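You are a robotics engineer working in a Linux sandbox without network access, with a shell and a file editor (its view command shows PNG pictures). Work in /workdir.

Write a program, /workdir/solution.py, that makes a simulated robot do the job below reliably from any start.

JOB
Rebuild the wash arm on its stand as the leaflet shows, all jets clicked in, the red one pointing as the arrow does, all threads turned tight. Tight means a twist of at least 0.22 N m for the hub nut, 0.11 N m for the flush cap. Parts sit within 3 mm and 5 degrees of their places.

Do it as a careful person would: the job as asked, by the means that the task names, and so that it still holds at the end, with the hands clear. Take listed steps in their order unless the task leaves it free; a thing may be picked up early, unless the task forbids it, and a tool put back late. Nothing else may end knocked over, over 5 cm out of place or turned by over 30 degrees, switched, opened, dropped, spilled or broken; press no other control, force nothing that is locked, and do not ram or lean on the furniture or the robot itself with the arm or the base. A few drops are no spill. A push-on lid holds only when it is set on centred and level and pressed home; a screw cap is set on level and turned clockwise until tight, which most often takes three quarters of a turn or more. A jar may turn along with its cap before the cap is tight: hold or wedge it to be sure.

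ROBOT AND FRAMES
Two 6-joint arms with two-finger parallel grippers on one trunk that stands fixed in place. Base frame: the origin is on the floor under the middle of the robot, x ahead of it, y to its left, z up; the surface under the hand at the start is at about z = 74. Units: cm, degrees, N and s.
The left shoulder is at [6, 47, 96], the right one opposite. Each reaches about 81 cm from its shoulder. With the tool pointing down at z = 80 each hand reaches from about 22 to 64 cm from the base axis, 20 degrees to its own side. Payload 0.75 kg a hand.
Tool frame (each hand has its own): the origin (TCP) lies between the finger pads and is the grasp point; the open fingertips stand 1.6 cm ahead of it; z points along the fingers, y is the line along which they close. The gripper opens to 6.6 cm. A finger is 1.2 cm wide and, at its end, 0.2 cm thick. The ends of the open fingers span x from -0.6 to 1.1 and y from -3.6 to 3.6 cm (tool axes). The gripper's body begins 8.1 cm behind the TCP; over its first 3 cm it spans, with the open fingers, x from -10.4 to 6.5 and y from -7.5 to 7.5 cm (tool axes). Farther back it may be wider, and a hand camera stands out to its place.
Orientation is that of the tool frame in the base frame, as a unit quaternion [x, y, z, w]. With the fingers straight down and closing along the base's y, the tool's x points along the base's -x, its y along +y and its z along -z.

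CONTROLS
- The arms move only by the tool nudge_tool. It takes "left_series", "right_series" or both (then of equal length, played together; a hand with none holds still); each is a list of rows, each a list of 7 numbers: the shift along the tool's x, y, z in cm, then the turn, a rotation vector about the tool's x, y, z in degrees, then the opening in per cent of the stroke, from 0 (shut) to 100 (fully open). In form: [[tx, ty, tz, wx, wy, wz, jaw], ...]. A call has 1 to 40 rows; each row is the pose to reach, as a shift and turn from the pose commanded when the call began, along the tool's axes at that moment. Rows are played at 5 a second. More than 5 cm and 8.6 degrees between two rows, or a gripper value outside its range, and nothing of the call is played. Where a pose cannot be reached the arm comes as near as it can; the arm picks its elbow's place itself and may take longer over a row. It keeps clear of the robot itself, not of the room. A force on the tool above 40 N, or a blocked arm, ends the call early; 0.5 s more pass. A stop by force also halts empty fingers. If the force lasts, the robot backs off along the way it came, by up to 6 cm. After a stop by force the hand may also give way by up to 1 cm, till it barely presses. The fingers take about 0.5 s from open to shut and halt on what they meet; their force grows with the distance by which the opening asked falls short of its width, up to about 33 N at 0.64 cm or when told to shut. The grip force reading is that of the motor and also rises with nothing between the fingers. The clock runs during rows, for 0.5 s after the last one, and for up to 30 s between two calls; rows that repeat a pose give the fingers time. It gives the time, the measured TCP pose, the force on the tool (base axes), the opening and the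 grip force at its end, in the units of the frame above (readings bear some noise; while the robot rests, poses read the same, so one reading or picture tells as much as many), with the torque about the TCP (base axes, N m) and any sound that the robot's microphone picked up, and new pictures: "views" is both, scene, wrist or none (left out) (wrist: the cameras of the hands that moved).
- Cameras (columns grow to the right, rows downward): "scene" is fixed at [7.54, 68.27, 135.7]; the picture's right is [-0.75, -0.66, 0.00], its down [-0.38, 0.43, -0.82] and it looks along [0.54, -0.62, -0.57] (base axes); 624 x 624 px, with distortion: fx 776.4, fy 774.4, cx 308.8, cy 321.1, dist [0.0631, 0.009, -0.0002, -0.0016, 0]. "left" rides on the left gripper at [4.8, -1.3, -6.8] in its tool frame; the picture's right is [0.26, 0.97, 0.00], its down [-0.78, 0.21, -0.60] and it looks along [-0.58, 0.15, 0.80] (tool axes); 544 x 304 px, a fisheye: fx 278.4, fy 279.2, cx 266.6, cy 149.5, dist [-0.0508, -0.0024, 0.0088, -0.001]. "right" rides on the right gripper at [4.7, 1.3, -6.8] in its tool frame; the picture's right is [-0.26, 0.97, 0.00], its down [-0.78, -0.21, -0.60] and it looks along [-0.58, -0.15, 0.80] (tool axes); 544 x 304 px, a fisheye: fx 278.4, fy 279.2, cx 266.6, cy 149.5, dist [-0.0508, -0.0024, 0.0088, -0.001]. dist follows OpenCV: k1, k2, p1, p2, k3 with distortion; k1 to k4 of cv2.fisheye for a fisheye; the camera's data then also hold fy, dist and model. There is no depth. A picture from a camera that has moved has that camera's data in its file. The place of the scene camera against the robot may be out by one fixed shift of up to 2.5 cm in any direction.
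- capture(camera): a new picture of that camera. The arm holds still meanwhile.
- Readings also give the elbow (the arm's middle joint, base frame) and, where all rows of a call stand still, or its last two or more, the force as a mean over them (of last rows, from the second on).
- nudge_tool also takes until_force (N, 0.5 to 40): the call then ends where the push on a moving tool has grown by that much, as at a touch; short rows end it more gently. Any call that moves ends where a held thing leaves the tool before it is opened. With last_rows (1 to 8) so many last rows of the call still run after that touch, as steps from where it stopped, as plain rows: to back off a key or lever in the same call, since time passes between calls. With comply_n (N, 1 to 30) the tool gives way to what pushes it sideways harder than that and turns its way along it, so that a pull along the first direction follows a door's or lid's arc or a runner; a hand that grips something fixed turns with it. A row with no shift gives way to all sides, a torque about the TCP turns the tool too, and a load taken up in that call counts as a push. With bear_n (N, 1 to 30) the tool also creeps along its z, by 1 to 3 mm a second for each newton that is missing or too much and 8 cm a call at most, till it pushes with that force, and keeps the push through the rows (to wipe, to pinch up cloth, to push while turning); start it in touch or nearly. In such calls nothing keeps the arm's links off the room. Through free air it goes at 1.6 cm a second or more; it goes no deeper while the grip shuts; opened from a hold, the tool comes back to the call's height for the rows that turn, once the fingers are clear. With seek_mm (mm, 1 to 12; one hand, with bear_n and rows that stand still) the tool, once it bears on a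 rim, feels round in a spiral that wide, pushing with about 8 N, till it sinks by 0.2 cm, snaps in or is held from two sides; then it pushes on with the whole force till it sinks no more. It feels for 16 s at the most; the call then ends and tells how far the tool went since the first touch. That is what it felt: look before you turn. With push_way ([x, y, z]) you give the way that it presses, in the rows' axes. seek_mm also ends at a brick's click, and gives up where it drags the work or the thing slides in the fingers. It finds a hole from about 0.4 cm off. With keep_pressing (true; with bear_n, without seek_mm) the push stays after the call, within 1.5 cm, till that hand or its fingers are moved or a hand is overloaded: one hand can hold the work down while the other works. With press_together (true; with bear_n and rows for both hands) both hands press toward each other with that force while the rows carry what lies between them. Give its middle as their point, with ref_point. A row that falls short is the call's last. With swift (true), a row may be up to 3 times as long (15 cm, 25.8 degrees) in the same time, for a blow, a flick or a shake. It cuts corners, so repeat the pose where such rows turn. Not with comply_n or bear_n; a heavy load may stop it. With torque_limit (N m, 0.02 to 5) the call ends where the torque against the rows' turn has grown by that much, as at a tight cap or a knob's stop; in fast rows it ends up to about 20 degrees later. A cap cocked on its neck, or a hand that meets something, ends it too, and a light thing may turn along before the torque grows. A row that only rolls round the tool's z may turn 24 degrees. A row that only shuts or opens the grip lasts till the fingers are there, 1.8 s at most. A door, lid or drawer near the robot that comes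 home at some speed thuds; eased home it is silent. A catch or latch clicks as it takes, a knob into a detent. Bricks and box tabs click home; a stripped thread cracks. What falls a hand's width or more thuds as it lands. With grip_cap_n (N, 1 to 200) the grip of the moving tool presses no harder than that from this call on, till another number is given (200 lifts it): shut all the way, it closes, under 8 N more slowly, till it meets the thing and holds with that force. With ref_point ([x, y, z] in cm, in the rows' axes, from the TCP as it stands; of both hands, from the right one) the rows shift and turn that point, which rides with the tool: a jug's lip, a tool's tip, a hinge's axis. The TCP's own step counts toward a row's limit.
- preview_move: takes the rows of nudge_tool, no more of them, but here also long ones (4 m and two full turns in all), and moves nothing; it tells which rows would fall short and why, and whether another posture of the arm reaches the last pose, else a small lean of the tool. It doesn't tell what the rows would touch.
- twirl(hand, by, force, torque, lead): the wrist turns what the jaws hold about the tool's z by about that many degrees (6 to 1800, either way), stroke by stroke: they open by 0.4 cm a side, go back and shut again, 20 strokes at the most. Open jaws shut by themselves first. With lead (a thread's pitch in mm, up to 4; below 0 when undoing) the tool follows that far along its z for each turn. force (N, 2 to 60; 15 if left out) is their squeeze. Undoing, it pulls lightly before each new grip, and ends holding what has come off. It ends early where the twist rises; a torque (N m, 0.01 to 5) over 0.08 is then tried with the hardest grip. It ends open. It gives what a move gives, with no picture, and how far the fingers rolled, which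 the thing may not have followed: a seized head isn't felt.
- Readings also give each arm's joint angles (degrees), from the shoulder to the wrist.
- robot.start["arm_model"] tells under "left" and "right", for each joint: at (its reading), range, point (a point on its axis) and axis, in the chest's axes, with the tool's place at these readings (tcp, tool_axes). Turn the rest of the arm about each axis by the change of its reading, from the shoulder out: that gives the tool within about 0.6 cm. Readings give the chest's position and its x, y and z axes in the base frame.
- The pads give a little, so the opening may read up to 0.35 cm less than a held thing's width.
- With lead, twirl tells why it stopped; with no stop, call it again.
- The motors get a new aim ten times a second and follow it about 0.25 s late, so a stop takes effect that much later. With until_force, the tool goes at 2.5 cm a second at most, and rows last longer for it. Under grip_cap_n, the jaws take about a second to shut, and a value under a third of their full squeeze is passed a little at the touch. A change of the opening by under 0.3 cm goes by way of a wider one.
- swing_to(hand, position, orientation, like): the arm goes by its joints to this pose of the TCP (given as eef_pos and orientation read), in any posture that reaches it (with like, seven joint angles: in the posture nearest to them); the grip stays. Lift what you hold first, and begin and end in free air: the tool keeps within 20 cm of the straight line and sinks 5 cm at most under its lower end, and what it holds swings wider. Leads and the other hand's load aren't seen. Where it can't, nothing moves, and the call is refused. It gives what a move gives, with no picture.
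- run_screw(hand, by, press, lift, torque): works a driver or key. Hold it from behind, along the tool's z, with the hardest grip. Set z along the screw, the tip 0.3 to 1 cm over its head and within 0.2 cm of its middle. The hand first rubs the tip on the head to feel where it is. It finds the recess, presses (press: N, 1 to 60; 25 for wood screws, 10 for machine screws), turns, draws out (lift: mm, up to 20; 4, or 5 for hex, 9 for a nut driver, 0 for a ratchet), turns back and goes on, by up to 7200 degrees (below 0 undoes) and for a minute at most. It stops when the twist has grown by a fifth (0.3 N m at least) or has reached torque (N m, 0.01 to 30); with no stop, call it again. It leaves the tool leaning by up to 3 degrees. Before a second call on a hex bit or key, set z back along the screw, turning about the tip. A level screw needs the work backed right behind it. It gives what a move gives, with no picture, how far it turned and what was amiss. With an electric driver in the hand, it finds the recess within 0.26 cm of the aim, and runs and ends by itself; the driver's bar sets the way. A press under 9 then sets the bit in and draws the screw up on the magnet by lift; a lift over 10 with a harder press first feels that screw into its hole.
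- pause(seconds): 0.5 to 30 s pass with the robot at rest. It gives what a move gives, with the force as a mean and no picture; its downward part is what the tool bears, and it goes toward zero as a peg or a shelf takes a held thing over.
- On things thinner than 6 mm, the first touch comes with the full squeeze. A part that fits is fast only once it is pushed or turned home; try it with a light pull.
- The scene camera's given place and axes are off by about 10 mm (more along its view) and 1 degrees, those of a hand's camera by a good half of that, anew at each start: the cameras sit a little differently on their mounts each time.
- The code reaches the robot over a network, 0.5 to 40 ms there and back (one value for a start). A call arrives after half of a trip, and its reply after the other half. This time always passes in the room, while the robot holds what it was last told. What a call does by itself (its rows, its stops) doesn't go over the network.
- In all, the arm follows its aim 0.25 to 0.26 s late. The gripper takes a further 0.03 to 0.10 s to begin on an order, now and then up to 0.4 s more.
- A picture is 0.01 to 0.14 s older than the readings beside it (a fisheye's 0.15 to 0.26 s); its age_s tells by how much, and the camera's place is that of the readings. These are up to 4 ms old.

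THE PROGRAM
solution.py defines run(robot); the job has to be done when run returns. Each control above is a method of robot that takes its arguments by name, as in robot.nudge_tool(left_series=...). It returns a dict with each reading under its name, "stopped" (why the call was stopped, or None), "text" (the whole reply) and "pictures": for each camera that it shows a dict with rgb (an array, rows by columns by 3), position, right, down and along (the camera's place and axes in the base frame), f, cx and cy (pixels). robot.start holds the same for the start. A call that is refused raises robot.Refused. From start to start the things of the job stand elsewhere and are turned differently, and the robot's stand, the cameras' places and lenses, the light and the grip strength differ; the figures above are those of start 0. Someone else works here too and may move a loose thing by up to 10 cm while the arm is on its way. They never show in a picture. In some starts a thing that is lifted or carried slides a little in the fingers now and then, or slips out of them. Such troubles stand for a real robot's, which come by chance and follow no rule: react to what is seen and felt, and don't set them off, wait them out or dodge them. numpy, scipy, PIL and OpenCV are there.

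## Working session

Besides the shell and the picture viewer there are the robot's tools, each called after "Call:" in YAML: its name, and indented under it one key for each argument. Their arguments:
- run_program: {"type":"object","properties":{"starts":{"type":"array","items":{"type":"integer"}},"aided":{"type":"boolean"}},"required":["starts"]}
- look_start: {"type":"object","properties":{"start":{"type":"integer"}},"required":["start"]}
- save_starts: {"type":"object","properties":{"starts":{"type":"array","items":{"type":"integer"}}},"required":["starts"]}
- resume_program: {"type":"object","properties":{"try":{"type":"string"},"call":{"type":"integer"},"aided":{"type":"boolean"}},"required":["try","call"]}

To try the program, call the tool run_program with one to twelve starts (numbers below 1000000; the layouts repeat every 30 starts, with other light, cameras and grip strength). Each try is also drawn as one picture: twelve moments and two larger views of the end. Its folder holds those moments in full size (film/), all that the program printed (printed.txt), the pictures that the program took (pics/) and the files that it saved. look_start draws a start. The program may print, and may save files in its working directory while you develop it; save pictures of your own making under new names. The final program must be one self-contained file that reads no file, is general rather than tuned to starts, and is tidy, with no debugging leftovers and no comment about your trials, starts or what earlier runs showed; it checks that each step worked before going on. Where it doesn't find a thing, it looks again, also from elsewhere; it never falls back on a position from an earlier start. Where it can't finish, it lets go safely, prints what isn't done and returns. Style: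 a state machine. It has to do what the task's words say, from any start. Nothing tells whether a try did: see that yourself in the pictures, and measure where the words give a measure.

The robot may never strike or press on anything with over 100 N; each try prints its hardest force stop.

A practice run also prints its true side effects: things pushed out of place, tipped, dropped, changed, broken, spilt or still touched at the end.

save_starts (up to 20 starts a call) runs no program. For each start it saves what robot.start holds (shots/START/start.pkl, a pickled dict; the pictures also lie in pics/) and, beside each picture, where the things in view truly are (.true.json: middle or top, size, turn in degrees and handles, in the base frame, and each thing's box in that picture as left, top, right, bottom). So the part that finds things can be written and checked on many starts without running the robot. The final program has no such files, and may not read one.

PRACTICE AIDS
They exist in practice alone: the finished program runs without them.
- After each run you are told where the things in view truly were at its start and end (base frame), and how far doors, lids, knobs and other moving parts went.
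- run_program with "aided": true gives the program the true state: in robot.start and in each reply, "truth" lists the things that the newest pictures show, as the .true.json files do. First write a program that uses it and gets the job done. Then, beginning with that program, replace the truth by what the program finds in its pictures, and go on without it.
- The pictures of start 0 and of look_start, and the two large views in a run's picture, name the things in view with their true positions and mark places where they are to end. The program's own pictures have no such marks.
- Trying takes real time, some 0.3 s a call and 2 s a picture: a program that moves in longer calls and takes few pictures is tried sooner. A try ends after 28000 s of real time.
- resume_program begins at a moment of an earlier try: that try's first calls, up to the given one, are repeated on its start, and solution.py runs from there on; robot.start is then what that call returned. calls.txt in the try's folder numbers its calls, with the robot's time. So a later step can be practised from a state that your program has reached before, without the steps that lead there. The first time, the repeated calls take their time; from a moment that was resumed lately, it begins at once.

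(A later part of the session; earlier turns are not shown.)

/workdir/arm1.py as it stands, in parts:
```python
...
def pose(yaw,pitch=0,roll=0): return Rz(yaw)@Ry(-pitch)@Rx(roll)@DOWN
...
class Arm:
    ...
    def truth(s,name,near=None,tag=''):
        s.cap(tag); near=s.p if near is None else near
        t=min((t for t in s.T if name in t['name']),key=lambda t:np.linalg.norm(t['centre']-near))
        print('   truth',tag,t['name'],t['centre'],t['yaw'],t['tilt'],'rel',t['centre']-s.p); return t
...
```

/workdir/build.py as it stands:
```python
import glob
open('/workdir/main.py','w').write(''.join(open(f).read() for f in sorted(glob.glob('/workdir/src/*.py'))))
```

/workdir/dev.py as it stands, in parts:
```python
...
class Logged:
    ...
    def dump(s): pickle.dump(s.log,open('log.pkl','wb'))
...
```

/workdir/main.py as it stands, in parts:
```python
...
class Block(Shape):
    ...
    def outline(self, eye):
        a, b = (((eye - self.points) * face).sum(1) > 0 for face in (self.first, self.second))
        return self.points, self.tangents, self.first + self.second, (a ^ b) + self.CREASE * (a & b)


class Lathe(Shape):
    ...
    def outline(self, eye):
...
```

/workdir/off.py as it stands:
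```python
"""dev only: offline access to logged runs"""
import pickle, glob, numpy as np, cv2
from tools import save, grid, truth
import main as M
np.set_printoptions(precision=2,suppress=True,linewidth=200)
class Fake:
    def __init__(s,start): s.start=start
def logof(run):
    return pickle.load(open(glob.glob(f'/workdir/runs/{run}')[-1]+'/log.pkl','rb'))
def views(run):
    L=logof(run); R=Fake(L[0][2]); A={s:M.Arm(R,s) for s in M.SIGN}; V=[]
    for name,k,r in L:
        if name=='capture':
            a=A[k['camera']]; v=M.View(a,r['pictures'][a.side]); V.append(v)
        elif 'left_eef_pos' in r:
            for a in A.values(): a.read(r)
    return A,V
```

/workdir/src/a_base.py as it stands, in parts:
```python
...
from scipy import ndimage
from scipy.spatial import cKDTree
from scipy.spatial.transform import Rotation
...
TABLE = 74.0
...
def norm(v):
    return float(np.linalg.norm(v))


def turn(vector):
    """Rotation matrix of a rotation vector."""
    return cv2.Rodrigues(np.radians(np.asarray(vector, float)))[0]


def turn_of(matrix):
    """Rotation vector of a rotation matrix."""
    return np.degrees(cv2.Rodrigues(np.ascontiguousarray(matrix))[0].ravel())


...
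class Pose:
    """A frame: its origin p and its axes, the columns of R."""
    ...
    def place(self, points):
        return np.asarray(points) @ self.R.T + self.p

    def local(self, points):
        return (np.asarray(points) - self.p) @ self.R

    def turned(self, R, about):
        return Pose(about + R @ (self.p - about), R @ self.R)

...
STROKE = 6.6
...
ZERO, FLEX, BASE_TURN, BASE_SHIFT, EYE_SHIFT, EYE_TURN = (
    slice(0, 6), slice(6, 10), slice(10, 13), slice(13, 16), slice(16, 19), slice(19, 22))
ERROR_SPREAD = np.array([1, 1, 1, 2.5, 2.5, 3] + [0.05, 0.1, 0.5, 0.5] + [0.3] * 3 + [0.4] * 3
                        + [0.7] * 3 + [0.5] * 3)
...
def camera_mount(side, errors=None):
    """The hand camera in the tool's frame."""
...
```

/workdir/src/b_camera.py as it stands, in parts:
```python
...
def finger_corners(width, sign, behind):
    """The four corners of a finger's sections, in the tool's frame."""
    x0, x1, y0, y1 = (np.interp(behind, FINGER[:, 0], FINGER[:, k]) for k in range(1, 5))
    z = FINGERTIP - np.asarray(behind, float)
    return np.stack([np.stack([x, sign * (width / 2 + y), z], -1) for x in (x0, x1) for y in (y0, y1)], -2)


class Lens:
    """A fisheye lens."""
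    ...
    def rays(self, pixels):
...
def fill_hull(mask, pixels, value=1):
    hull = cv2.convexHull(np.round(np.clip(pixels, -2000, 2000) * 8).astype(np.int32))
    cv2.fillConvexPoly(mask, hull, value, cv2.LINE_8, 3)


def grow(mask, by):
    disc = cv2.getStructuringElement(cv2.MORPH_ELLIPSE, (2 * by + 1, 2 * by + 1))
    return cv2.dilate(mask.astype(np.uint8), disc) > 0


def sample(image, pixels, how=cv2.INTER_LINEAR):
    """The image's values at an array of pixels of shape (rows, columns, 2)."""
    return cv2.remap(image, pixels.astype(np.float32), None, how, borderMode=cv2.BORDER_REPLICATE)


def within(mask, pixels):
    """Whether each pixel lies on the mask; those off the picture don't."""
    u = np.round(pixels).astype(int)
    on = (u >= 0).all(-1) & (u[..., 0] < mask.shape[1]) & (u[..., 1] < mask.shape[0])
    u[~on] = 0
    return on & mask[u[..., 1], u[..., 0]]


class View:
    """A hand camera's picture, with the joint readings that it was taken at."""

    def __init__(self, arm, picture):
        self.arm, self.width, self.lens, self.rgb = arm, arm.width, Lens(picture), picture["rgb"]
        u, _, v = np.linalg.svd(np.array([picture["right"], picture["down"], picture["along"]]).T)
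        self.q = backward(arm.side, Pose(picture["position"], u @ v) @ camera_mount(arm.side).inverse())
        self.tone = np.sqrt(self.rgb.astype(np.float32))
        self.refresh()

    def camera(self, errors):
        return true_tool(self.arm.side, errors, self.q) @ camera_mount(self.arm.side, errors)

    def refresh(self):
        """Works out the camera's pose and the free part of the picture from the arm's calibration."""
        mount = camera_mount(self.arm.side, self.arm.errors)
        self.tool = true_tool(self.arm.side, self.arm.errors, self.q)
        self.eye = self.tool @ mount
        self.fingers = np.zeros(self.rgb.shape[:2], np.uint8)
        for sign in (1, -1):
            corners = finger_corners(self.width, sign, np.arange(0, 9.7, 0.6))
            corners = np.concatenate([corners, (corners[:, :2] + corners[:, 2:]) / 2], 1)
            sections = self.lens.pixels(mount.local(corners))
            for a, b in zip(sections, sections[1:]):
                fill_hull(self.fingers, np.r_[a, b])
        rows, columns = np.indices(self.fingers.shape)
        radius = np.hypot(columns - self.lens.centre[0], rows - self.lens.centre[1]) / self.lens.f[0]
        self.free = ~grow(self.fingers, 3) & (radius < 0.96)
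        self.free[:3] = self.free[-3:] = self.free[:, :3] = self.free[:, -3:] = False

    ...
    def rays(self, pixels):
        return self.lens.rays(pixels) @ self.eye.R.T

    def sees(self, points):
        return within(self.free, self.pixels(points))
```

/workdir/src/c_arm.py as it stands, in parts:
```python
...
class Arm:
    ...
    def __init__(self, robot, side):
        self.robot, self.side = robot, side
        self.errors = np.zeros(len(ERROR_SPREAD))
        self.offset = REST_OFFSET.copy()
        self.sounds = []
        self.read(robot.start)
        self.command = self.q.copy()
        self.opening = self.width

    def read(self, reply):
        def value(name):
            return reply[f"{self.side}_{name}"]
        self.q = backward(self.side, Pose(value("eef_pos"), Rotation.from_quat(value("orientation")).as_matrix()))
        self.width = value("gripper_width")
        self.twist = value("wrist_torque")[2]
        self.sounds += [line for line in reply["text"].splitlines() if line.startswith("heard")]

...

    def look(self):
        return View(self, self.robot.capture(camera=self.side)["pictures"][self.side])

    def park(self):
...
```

View /workdir/v/a.png

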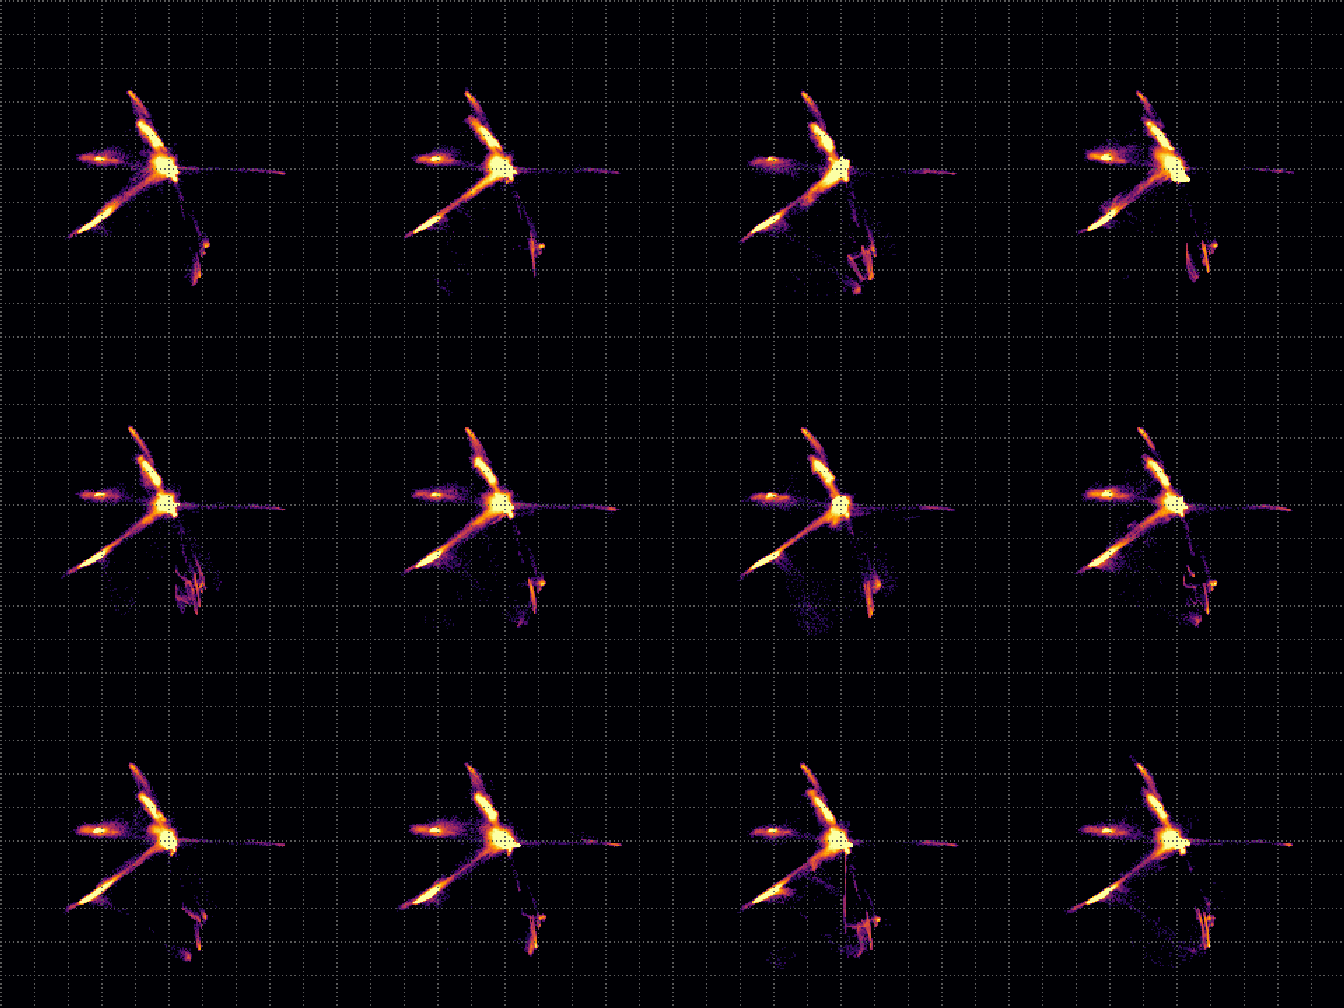

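```bash
cd /workdir && python3 - <<'EOF'
s=open('src/b_camera.py').read()
s=s.replace('''class View:
''','''def ramp(values, low, high):
    return np.clip((values - low) / (high - low), 0, 1)


# A colour's direction in the plane of (red - green, green - blue), and the strengths between which it sets in.
COLOURS = {"blue": (-0.45, -0.89, 0.28, 0.37), "navy": (-0.45, -0.89, 0.08, 0.14), "green": (-0.83, 0.55, 0.15, 0.3),
           "red": (1.0, 0.02, 0.18, 0.34), "yellow": (0.32, 0.95, 0.18, 0.36)}


class View:
''')
s=s.replace('''        self.arm, self.width, self.lens, self.rgb = arm, arm.width, Lens(picture), picture["rgb"]
''','''        self.arm, self.width, self.lens = arm, arm.width, Lens(picture)
        self.rgb, self.masks = picture["rgb"].astype(np.float32), {}
''')
s=s.replace('''        self.tone = np.sqrt(self.rgb.astype(np.float32))
''','')
s=s.replace('''        self.fingers = np.zeros(self.rgb.shape[:2], np.uint8)
''','''        fingers = np.zeros(self.rgb.shape[:2], np.uint8)
''').replace('fill_hull(self.fingers,','fill_hull(fingers,').replace('np.indices(self.fingers.shape)','np.indices(fingers.shape)').replace('grow(self.fingers, 3)','grow(fingers, 3)')
s+='''
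    def slopes(self):
        """How the camera shifts and turns with each of the arm's errors."""
        moved = [self.camera(self.arm.errors + 0.01 * e) for e in np.eye(len(ERROR_SPREAD))]
        return np.array([np.r_[m.p - self.eye.p, turn_of(m.R @ self.eye.R.T)] for m in moved]).T / 0.01

    def mask(self, colour):
        """How surely each pixel has this colour, from 0 to 1."""
        if colour not in self.masks:
            self.masks[colour] = (self.darkness() if colour == "dark" else self.tint(colour)).astype(np.float32)
        return self.masks[colour]

    def tint(self, colour):
        some = self.rgb[::6, ::6].reshape(-1, 3)
        grey = some[(some.min(1) > 60) & (some.max(1) < 220) & (np.ptp(some, axis=1) < 0.2 * some.max(1))]
        cast = np.median(np.vstack([grey / grey.mean(1)[:, None], np.ones((30, 3))]), 0)
        r, g, b = cv2.split(cv2.GaussianBlur(self.rgb, (0, 0), 0.6) / cast.astype(np.float32))
        level = np.maximum(np.maximum(r, g), b) + 10
        u, v, low, high = COLOURS[colour]
        along, across = (u * (r - g) + v * (g - b)) / level, (v * (r - g) - u * (g - b)) / level
        return ramp(along, low, high) * (abs(across) < 0.05 + 0.35 * along)

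    def darkness(self):
        """Small patches that are much darker than what lies round them, and have no colour."""
        smooth = cv2.GaussianBlur(self.rgb, (0, 0), 0.6)
        level = smooth.max(2)
        size = int(4.0 * self.lens.f[0] / max(self.eye.p[2] - TABLE - 2, 8)) | 1
        ground = cv2.morphologyEx(level, cv2.MORPH_CLOSE, np.ones((size, size), np.uint8))
        ground = np.minimum(np.maximum(ground, 80), 170)
        return ramp(1 - level / ground, 0.15, 0.35) * (level - smooth.min(2) < 8 + 0.15 * level)
'''
open('src/b_camera.py','w').write(s)
s=open('src/c_arm.py').read()
s=s.replace('''        self.errors = np.zeros(len(ERROR_SPREAD))
''','''        self.errors = np.zeros(len(ERROR_SPREAD))
        self.expected, self.sureness = self.errors.copy(), np.diag(ERROR_SPREAD ** -2.0)
''')
s=s.replace('''    def look(self):
''','''    def look(self):
        self.read(self.robot.pause(seconds=0.5))
''')
open('src/c_arm.py','w').write(s)
EOF
cat > src/e_fit.py <<'EOF'


# ---------------------------------------------------------------- fitting shapes to pictures

# How far a thing may be from where it is thought to be: shifts along, and turns about, three axes.
LOOSE = (1.0, 1.0, 1.0, 20.0, 20.0, 20.0)
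LEVEL = (1.0, 1.0, 0.01, 0.05, 0.05, 20.0)
VIEW_SLACK = np.array([0.02, 0.02, 0.02, 0.05, 0.05, 0.05])

Edges = namedtuple("Edges", "view thing points pixels normals weights")


class Thing:
    """A thing of some kind at its pose."""

    def __init__(self, kind, pose, spread=LOOSE):
        self.kind, self.pose = kind, pose
        self.expect(spread)

    def expect(self, spread, axes=np.eye(3), pivot=None):
        """Takes the present pose as the expected one for the fits to come."""
        self.expected, self.pivot = self.pose, self.kind.middle if pivot is None else pivot
        scale = np.kron(np.eye(2), axes.T) / np.array(spread)[:, None]
        self.sureness = scale.T @ scale

    @property
    def middle(self):
        return self.pose.place(self.kind.middle)

    @property
    def axis(self):
        return self.pose.R[:, 2]

    @property
    def cloud(self):
        return self.pose.place(self.kind.cloud)

    def departure(self):
        return np.r_[self.pose.place(self.pivot) - self.expected.place(self.pivot),
                     turn_of(self.pose.R @ self.expected.R.T)]

    def move(self, step):
        self.pose = self.pose.turned(turn(step[3:]), self.pose.place(self.pivot)) + step[:3]

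    def hides(self, points, eye):
        return self.kind.hides(self.pose.local(points), self.pose.local(eye))

    def shows_in(self, view):
        return view.sees(self.pose.place(self.kind.cloud[::len(self.kind.cloud) // 20])).any()

    def trace(self, view, scene=()):
        """The outline that the view should show, where no finger or other thing hides it."""
        points, tangents, outward, weights = self.kind.outline(self.pose.local(view.eye.p))
        world = self.pose.place([points, points + 0.01 * tangents, points + 0.01 * outward])
        pixels, ahead, outside = view.pixels(world)
        normals = (ahead - pixels)[:, ::-1] * [1, -1]
        normals /= np.linalg.norm(normals, axis=1)[:, None] + 1e-12
        normals *= np.where((normals * (outside - pixels)).sum(1) < 0, -1, 1)[:, None]
        shown = within(view.free, pixels)
        for other in scene:
            if other is not self and shown.any():
                shown[shown] = ~other.hides(world[0][shown], view.eye.p)
        return Edges(view, self, points[shown], pixels[shown], normals[shown], weights[shown])


def search(image, pixels, normals, reach, sign=0):
    """The offset along each normal of a clear edge nearby, and how clear it is, from 0 to 1.

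    In a picture any change of colour counts; in a mask only a fall (sign -1) or a rise (1).
    """
    offsets = np.arange(-reach - 1, reach + 1.01, 0.5)
    profile = sample(image, pixels[:, None] + offsets[:, None] * normals[:, None], cv2.INTER_CUBIC)
    change, offsets = profile[:, 2:] - profile[:, :-2], offsets[1:-1]
    if sign:
        strength = clear = np.maximum(sign * change, 0)
    else:
        strength = np.linalg.norm(change, axis=2)
        clear = strength / np.sqrt(abs(profile[:, 1:-1].mean(2)) + 10) / 6
    left, middle, right = strength[:, :-2], strength[:, 1:-1], strength[:, 2:]
    clear = clear[:, 1:-1] ** 2 / (clear[:, 1:-1] ** 2 + 0.05) * (middle >= np.maximum(left, right))
    best = np.arange(len(pixels)), (clear * np.exp(-0.5 * (offsets[1:-1] / reach) ** 2)).argmax(1)
    peak = (left[best] - right[best]) / np.minimum(left[best] - 2 * middle[best] + right[best], -1e-6)
    return offsets[best[1] + 1] + 0.25 * np.clip(peak, -1, 1), clear[best]


def measure(edges, reach, by_colour=False):
    """Moves a traced outline on to the edges of the picture, or to those of the thing's colour."""
    if by_colour:
        image, sign, weights = edges.view.mask(edges.thing.kind.colour), -1, 1.0 * (edges.weights == 1)
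    else:
        image, sign, weights = edges.view.rgb, 0, edges.weights
    offsets, clear = search(image, edges.pixels, edges.normals, reach, sign)
    return edges._replace(pixels=edges.pixels + offsets[:, None] * edges.normals, weights=weights * clear)


def misfit(edges, eye):
    """How many pixels each point is off its edge, the points, and how the misfit grows as they move."""
    world = edges.thing.pose.place(edges.points)
    moved = edges.view.lens.pixels(eye.local(world + 0.001 * np.vstack([0 * X, X, Y, Z])[:, None]))
    off = ((moved - edges.pixels) * edges.normals).sum(2)
    return off[0], world, (off[1:] - off[0]).T / 0.001


def rigid(slope, lever):
    """From slopes per point to slopes per shift and turn of the whole."""
    return np.c_[slope, np.radians(np.cross(lever, slope))]


def robust(weights, off, noise):
    return weights / (noise ** 2 + off ** 2 / 2)


def settle(thing, found, noise):
    """Moves a thing so that it fits the edges found."""
    for _ in range(3):
        H, g = thing.sureness.copy(), thing.sureness @ thing.departure()
        for edges in found:
            off, world, slope = misfit(edges, edges.view.eye)
            J = rigid(slope, world - thing.pose.place(thing.pivot))
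            weighted = J.T * robust(edges.weights, off, noise)
            H, g = H + weighted @ J, g + weighted @ off
        thing.move(-np.linalg.solve(H, g))


def traces(thing, views, scene=()):
    found = [thing.trace(view, scene) for view in views if thing.shows_in(view)]
    return [edges for edges in found if len(edges.points) > 3]


def fit(thing, views, reaches=(4, 2.5, 1.5), scene=(), by_colour=False):
    """Refines a thing's pose, seeking its edges ever nearer to where they should be."""
    for reach in reaches:
        settle(thing, [measure(edges, reach, by_colour) for edges in traces(thing, views, scene)], 0.2 + reach / 4)
    return thing


def support(thing, views, scene=()):
    """The share of a thing's outline that the pictures bear out; with little in view it is low."""
    borne, total = 0.0, 8.0
    for edges in traces(thing, views, scene):
        offsets, clear = search(edges.view.rgb, edges.pixels, edges.normals, 2.0)
        borne += edges.weights @ (clear * np.exp(-0.5 * (offsets / 0.8) ** 2))
        total += edges.weights.sum()
    return borne / total


def adjust(found, noise):
    """Solves for the arms' errors together with the poses of the things that the edges belong to."""
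    views = list(dict.fromkeys(edges.view for edges in found))
    arms = list(dict.fromkeys(view.arm for view in views))
    things = list(dict.fromkeys(edges.thing for edges in found))
    sizes = [len(ERROR_SPREAD)] * len(arms) + [6] * (len(views) + len(things))
    at = dict(zip(arms + views + things, np.split(np.arange(sum(sizes)), np.cumsum(sizes))))
    slopes, slack = {view: view.slopes() for view in views}, {view: np.zeros(6) for view in views}
    for _ in range(4):
        priors = ([(arm.sureness, arm.errors - arm.expected) for arm in arms]
                  + [(np.diag(VIEW_SLACK ** -2.0), slack[view]) for view in views]
                  + [(thing.sureness, thing.departure()) for thing in things])
        H, g = block_diag(*[S for S, _ in priors]), np.concatenate([S @ off for S, off in priors])
        eyes = {view: view.camera(view.arm.errors) for view in views}
        for edges in found:
            view, thing = edges.view, edges.thing
            eye = Pose(eyes[view].p + slack[view][:3], turn(slack[view][3:]) @ eyes[view].R)
            off, world, slope = misfit(edges, eye)
            by_view = -rigid(slope, world - eye.p)
            J = np.c_[by_view @ slopes[view], by_view, rigid(slope, world - thing.pose.place(thing.pivot))]
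            weighted, k = J.T * robust(edges.weights, off, noise), np.r_[at[view.arm], at[view], at[thing]]
            H[np.ix_(k, k)] += weighted @ J
            g[k] += weighted @ off
        step = -np.linalg.solve(H, g)
        for arm in arms:
            arm.errors = arm.errors + step[at[arm]]
        for view in views:
            slack[view] += step[at[view]]
        for thing in things:
            thing.move(step[at[thing]])


def calibrate(things, views, reaches):
    """Refines the arms' errors and the things' poses together."""
    for reach in reaches:
        adjust([measure(edges, reach) for thing in things for edges in traces(thing, views, things)], 0.4 + reach / 4)
        for view in views:
            view.refresh()


# ---------------------------------------------------------------- first calibration

def finger_edges(view, mount):
    """Points on the clear edges of the fingers' ends, with their normals in the picture."""
    points, normals = [], []
    for sign in (1, -1):
        corners = finger_corners(view.width, sign, np.linspace(0.25, 2.6, 10))
        tip = finger_corners(view.width, sign, 0.0)
        lines = [corners[:, 3]]
        if sign * mount.p[1] < view.width / 2 - 0.9:
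            lines += [corners[:, 0], np.linspace(tip[0], tip[2], 7)[1:-1]]
        inside = view.lens.pixels(mount.local(corners[4].mean(0)))
        for line in lines:
            pixels = view.lens.pixels(mount.local(line))
            across = np.gradient(pixels, axis=0)[:, ::-1] * [1, -1]
            points.append(line)
            normals.append(across / np.linalg.norm(across, axis=1)[:, None] * np.sign(((pixels - inside) * across).sum()))
    return np.vstack(points), np.vstack(normals)


def calibrate_mount(arm, views):
    """Finds the camera's place on the hand from the outline of the fingers."""
    mount, lens = camera_mount(arm.side), views[0].lens
    wide = [view for view in views if view.width > STROKE - 0.3]
    mean = cv2.GaussianBlur(np.mean([np.minimum(view.rgb.mean(2), 110) for view in wide], 0), (0, 0), 3.5)
    points, normals = finger_edges(wide[0], mount)
    shifts = (np.array(list(np.ndindex(25, 25, 25))) - 12) * 0.15
    pixels = lens.pixels(mount.local(points - shifts[:, None]))
    rise = sample(mean, pixels + 3 * normals) - sample(mean, pixels - 3 * normals)
    arm.errors[EYE_SHIFT] = shifts[np.minimum(rise, 35).sum(1).argmax()]
    own = slice(EYE_SHIFT.start, EYE_TURN.stop)
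    for reach in (8, 5, 3, 2, 2):
        mount, H = camera_mount(arm.side, arm.errors), np.diag(ERROR_SPREAD[own] ** -2.0)
        g = H @ arm.errors[own]
        for view in views:
            points, normals = finger_edges(view, mount)
            pixels = lens.pixels(mount.local(points))
            offsets, clear = search(view.rgb.mean(2) / 100, pixels, normals, reach, 1)
            slope = ((lens.pixels(mount.local(points + 0.001 * np.eye(3)[:, None])) - pixels) * normals).sum(2).T / 0.001
            J = -rigid(slope, points - mount.p)
            weighted = J.T * robust(clear, offsets, 0.2 + reach / 4) / (len(wide) if view in wide else 2)
            H, g = H + weighted @ J, g - weighted @ offsets
        arm.errors[own] -= np.linalg.solve(H, g)
    arm.expected[own], arm.sureness[own, own] = arm.errors[own], H
    for view in views:
        view.refresh()


def spots(view):
    """The colour and the pixel of each whole patch that has the size of a small part on the counter."""
    found = []
    for colour, least, most in (("blue", 1.2, 4.5), ("red", 0.4, 4.5), ("yellow", 4.5, 13.0), ("dark", 4.0, 9.0)):
        mask = (view.mask(colour) > 0.5) & view.free
        for contour in cv2.findContours(mask.astype(np.uint8), cv2.RETR_EXTERNAL, cv2.CHAIN_APPROX_NONE)[0]:
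            m = cv2.moments(cv2.convexHull(contour))
            if m["m00"] < 25 or not view.free[contour[:, 0, 1] + [[-1], [1], [0], [0]],
                                              contour[:, 0, 0] + [[0], [0], [-1], [1]]].all():
                continue
            pixel = np.array([m["m10"], m["m01"]]) / m["m00"]
            down = -view.rays(pixel)[2]
            area = m["m00"] * ((view.eye.p[2] - TABLE - 1.3) / max(down, 0.1) / view.lens.f[0]) ** 2
            if least < area < most and down > 0.5:
                found.append((colour, pixel))
    return found


def calibrate_roughly(views):
    """Finds the errors of the arms that bring each part's patches in all pictures to one place."""
    arms, count = list(dict.fromkeys(view.arm for view in views)), len(ERROR_SPREAD)
    seen = [(view, colour, pixel) for view in views for colour, pixel in spots(view)]
    pairs = np.array([(i, j) for i, a in enumerate(seen) for j, b in enumerate(seen[:i])
                      if a[1] == b[1] and a[0] is not b[0]]).reshape(-1, 2)
    sureness = block_diag(*[arm.sureness for arm in arms])

    def on_counter():
        """Each patch's place on the counter, and how that shifts with the errors."""
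        places, slopes = np.zeros((len(seen), 2)), np.zeros((len(seen), 2, len(sureness)))
        moves = {view: view.slopes() for view in views}
        for k, (view, _, pixel) in enumerate(seen):
            ray = view.rays(pixel)
            way = ray * (TABLE + 1.3 - view.eye.p[2]) / ray[2]
            first = count * arms.index(view.arm)
            places[k] = (view.eye.p + way)[:2]
            slopes[k, :, first:first + count] = rigid(np.c_[np.eye(2), -ray[:2] / ray[2]], way) @ moves[view]
        return places[pairs[:, 0]] - places[pairs[:, 1]], slopes[pairs[:, 0]] - slopes[pairs[:, 1]]

    def agreement(gaps, width):
        return np.exp(-0.5 * (gaps ** 2).sum(-1) / width ** 2)

    def descend(step, widths):
        off = np.concatenate([arm.errors - arm.expected for arm in arms])
        for width in widths:
            weights = np.repeat(agreement(gaps + slopes @ step, width), 2) / 2 / max(width, 0.4) ** 2
            J = slopes.reshape(-1, len(step))
            step = -np.linalg.solve(sureness + (J.T * weights) @ J, sureness @ off + (J.T * weights) @ gaps.ravel())
        return agreement(gaps + slopes @ step, 0.6).sum() - 0.1 * (off + step) @ sureness @ (off + step), step

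    def apply(step):
        for k, arm in enumerate(arms):
            arm.errors = arm.errors + step[k * count:(k + 1) * count]
        for view in views:
            view.refresh()

    gaps, slopes = on_counter()
    draws = np.random.default_rng(0).multivariate_normal(np.zeros(len(sureness)), np.linalg.inv(sureness), 60)
    apply(max((descend(draw, np.geomspace(2.5, 0.5, 12)) for draw in draws), key=lambda result: result[0])[1])
    gaps, slopes = on_counter()
    apply(descend(np.zeros(len(sureness)), np.geomspace(0.8, 0.4, 6))[1])
EOF
sed -i 's/^from scipy.spatial import cKDTree/from scipy.linalg import block_diag\nfrom scipy.spatial import cKDTree/' src/a_base.py
python3 build.py; cat > t3.py <<'EOF'
from off import *
import time,sys
runs=sorted(glob.glob('runs/01[67]_*'))
def job(r):
    A,V=views(r[5:]); n=int(r.split('start')[1])%30; t=time.time(); out=''
    for a in A.values(): M.calibrate_mount(a,[v for v in V if v.arm is a])
    t1=time.time(); M.calibrate_roughly(V); t2=time.time()
    T=truth(n); N={'blue':['spray jet'],'red':['drive jet'],'yellow':['hub nut','thrust washer'],'dark':['flush cap']}
    for a in A.values():
        D=[]
        for v in V:
            if v.arm is a:
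                for c,u in M.spots(v):
                    ray=v.rays(u); d=[(v.eye.p+ray*(t['centre'][2]-v.eye.p[2])/ray[2]-t['centre'])[:2] for t in T if t['name'] in N[c]]
                    D.append(min(d,key=np.linalg.norm) if d else [9,9])
        D=np.array(D); ok=np.linalg.norm(D,axis=1)<3
        out+=f"{n} {a.side[0]} {ok.sum()}/{len(D)} mean {D[ok].mean(0)} sd {D[ok].std(0)} z {a.errors[:6]} eye {a.errors[16:]}\n"
    pickle.dump({s:(a.errors,a.expected,a.sureness) for s,a in A.items()},open(r+'/rough.pkl','wb'))
    return out+'   t %.1f %.1f'%(t1-t,t2-t1)
from multiprocessing import Pool
cv2.setNumThreads(0)
with Pool(2) as p:
    for o in p.imap(job,runs): print(o)
EOF
OMP_NUM_THREADS=1 OPENBLAS_NUM_THREADS=1 python3 t3.py
```

```text
1 l 12/19 mean [0.82 0.2 ] sd [0.23 0.25] z [-0.25  0.26 -0.45  1.41 -0.75 -0.54] eye [-0.26 -0.01  0.08  0.05 -0.21 -0.12]
1 r 21/27 mean [ 0.71 -0.24] sd [0.12 0.14] z [-0.08  0.25  0.03 -0.32 -1.86  4.39] eye [-0.35 -0.04 -0.68  0.1  -0.62 -0.12]
   t 0.6 1.0
7 l 13/22 mean [-0.61  1.1 ] sd [0.41 0.54] z [-0.77  0.37 -0.3   5.51  1.04  1.61] eye [-0.53  0.02 -0.02 -0.45 -0.05  0.01]
7 r 34/46 mean [-0.    1.36] sd [0.41 0.34] z [ 0.9   0.04  0.11  0.73 -1.69  2.56] eye [-0.34  0.14 -0.61  0.15 -0.32  0.16]
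   t 0.7 1.1
8 l 11/16 mean [ 0.33 -0.49] sd [0.24 0.24] z [-0.4   0.09 -0.06 -0.74 -1.8  -2.05] eye [-0.55 -0.17 -0.28  0.09  0.02 -0.33]
8 r 31/45 mean [ 0.06 -0.5 ] sd [0.19 0.14] z [ 0.95  0.18 -0.36 -5.48  0.66  2.45] eye [ 0.07 -0.05 -0.59 -0.05  0.17  0.15]
   t 0.6 1.0
9 l 4/10 mean [-0.9  -0.09] sd [0.33 0.4 ] z [-0.95  0.62  0.79  1.59 -0.89  2.49] eye [-0.08  0.13 -0.29  0.08 -0.36 -0.08]
9 r 26/32 mean [-0.85  0.37] sd [0.21 0.2 ] z [ 0.85  0.48  0.09 -2.    1.34  2.67] eye [ 0.59  0.53 -0.45  0.32 -0.09 -0.23]
   t 0.6 1.0
12 l 8/16 mean [-0.53 -0.41] sd [0.15 0.13] z [ 1.07 -0.34  0.08 -5.14  1.21 -2.31] eye [-0.37 -0.1   0.25  0.26 -0.83  0.21]
12 r 26/36 mean [-0.43 -0.03] sd [0.12 0.13] z [-0.63  0.26 -0.26  2.34  1.41  0.16] eye [-0.02 -0.44 -0.37  0.32  0.18  0.09]
   t 0.6 1.0
13 l 13/15 mean [-0.66  0.83] sd [0.37 0.17] z [ 0.72  0.29  0.55 -1.31  1.41 -3.67] eye [-0.47  0.08  0.13  0.29 -0.25  0.07]
13 r 36/47 mean [-0.08  0.93] sd [0.25 0.21] z [-0.61  0.08 -0.15  5.38 -1.32 -0.13] eye [ 0.73 -0.32 -0.5  -0.29 -0.3   0.21]
   t 0.6 1.1
16 l 10/21 mean [-0.49 -0.4 ] sd [0.17 0.18] z [-0.17  0.33 -0.24 -0.01  0.36 -2.53] eye [ 0.23  0.3  -0.06  0.11  0.18 -0.27]
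16 r 32/38 mean [-0.79 -0.43] sd [0.26 0.27] z [ 0.6   0.56  0.26 -2.65  1.19 -1.91] eye [ 0.22  0.2   0.38 -0.44  0.49  0.25]
   t 0.6 1.0
17 l 10/16 mean [-0.26  0.21] sd [0.22 0.15] z [-0.38 -0.04  0.43  2.54  0.24 -3.05] eye [-0.09  0.06 -0.4   0.56 -0.34 -0.34]
17 r 36/43 mean [0.39 0.25] sd [0.22 0.21] z [ 0.15  0.28 -0.12  0.19 -1.46  0.23] eye [-0.14 -0.22 -0.83  0.2  -0.29 -0.26]
   t 0.6 1.0
19 l 5/12 mean [-0.63 -0.21] sd [0.54 0.76] z [0.36 0.52 0.35 1.57 0.99 0.39] eye [ 0.14 -0.04 -0.23  0.33 -0.24  0.27]
19 r 23/30 mean [-0.74  0.46] sd [0.28 0.18] z [-0.08  0.31 -0.18  2.66  0.95 -2.6 ] eye [ 0.28 -0.55 -0.27 -0.12 -0.47  0.31]
   t 0.6 1.0
22 l 10/18 mean [ 0.36 -0.23] sd [0.24 0.19] z [-1.52  0.01  0.1   3.89 -3.18 -1.04] eye [ 0.25  0.28  0.41 -0.35  0.02  0.03]
22 r 33/44 mean [-0.15 -0.13] sd [0.18 0.22] z [-1.42  0.09  0.1   2.81  1.17 -0.47] eye [ 0.5   0.44 -0.71  0.43 -0.25 -0.27]
   t 0.6 1.1
23 l 12/20 mean [-0.78 -0.38] sd [0.39 0.46] z [-0.34  0.31  0.76 -1.14 -0.41  1.54] eye [-0.04 -0.59 -0.39  0.45 -0.52 -0.24]
23 r 35/46 mean [-0.76  0.4 ] sd [0.3  0.22] z [0.46 0.39 0.35 0.27 0.17 3.88] eye [-0.08 -0.71  0.06  0.   -0.14 -0.62]
   t 0.6 1.1
28 l 12/16 mean [-0.48 -0.33] sd [0.18 0.1 ] z [-0.74  0.13 -0.11  1.33  0.39  1.21] eye [ 1.04 -0.45 -0.75  0.15 -0.   -0.12]
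28 r 36/52 mean [-0.82 -0.33] sd [0.19 0.15] z [ 0.48  0.18  0.03 -3.53  2.77 -0.71] eye [ 0.8   0.07  0.48 -0.05  0.05  0.22]
   t 0.6 1.1
```

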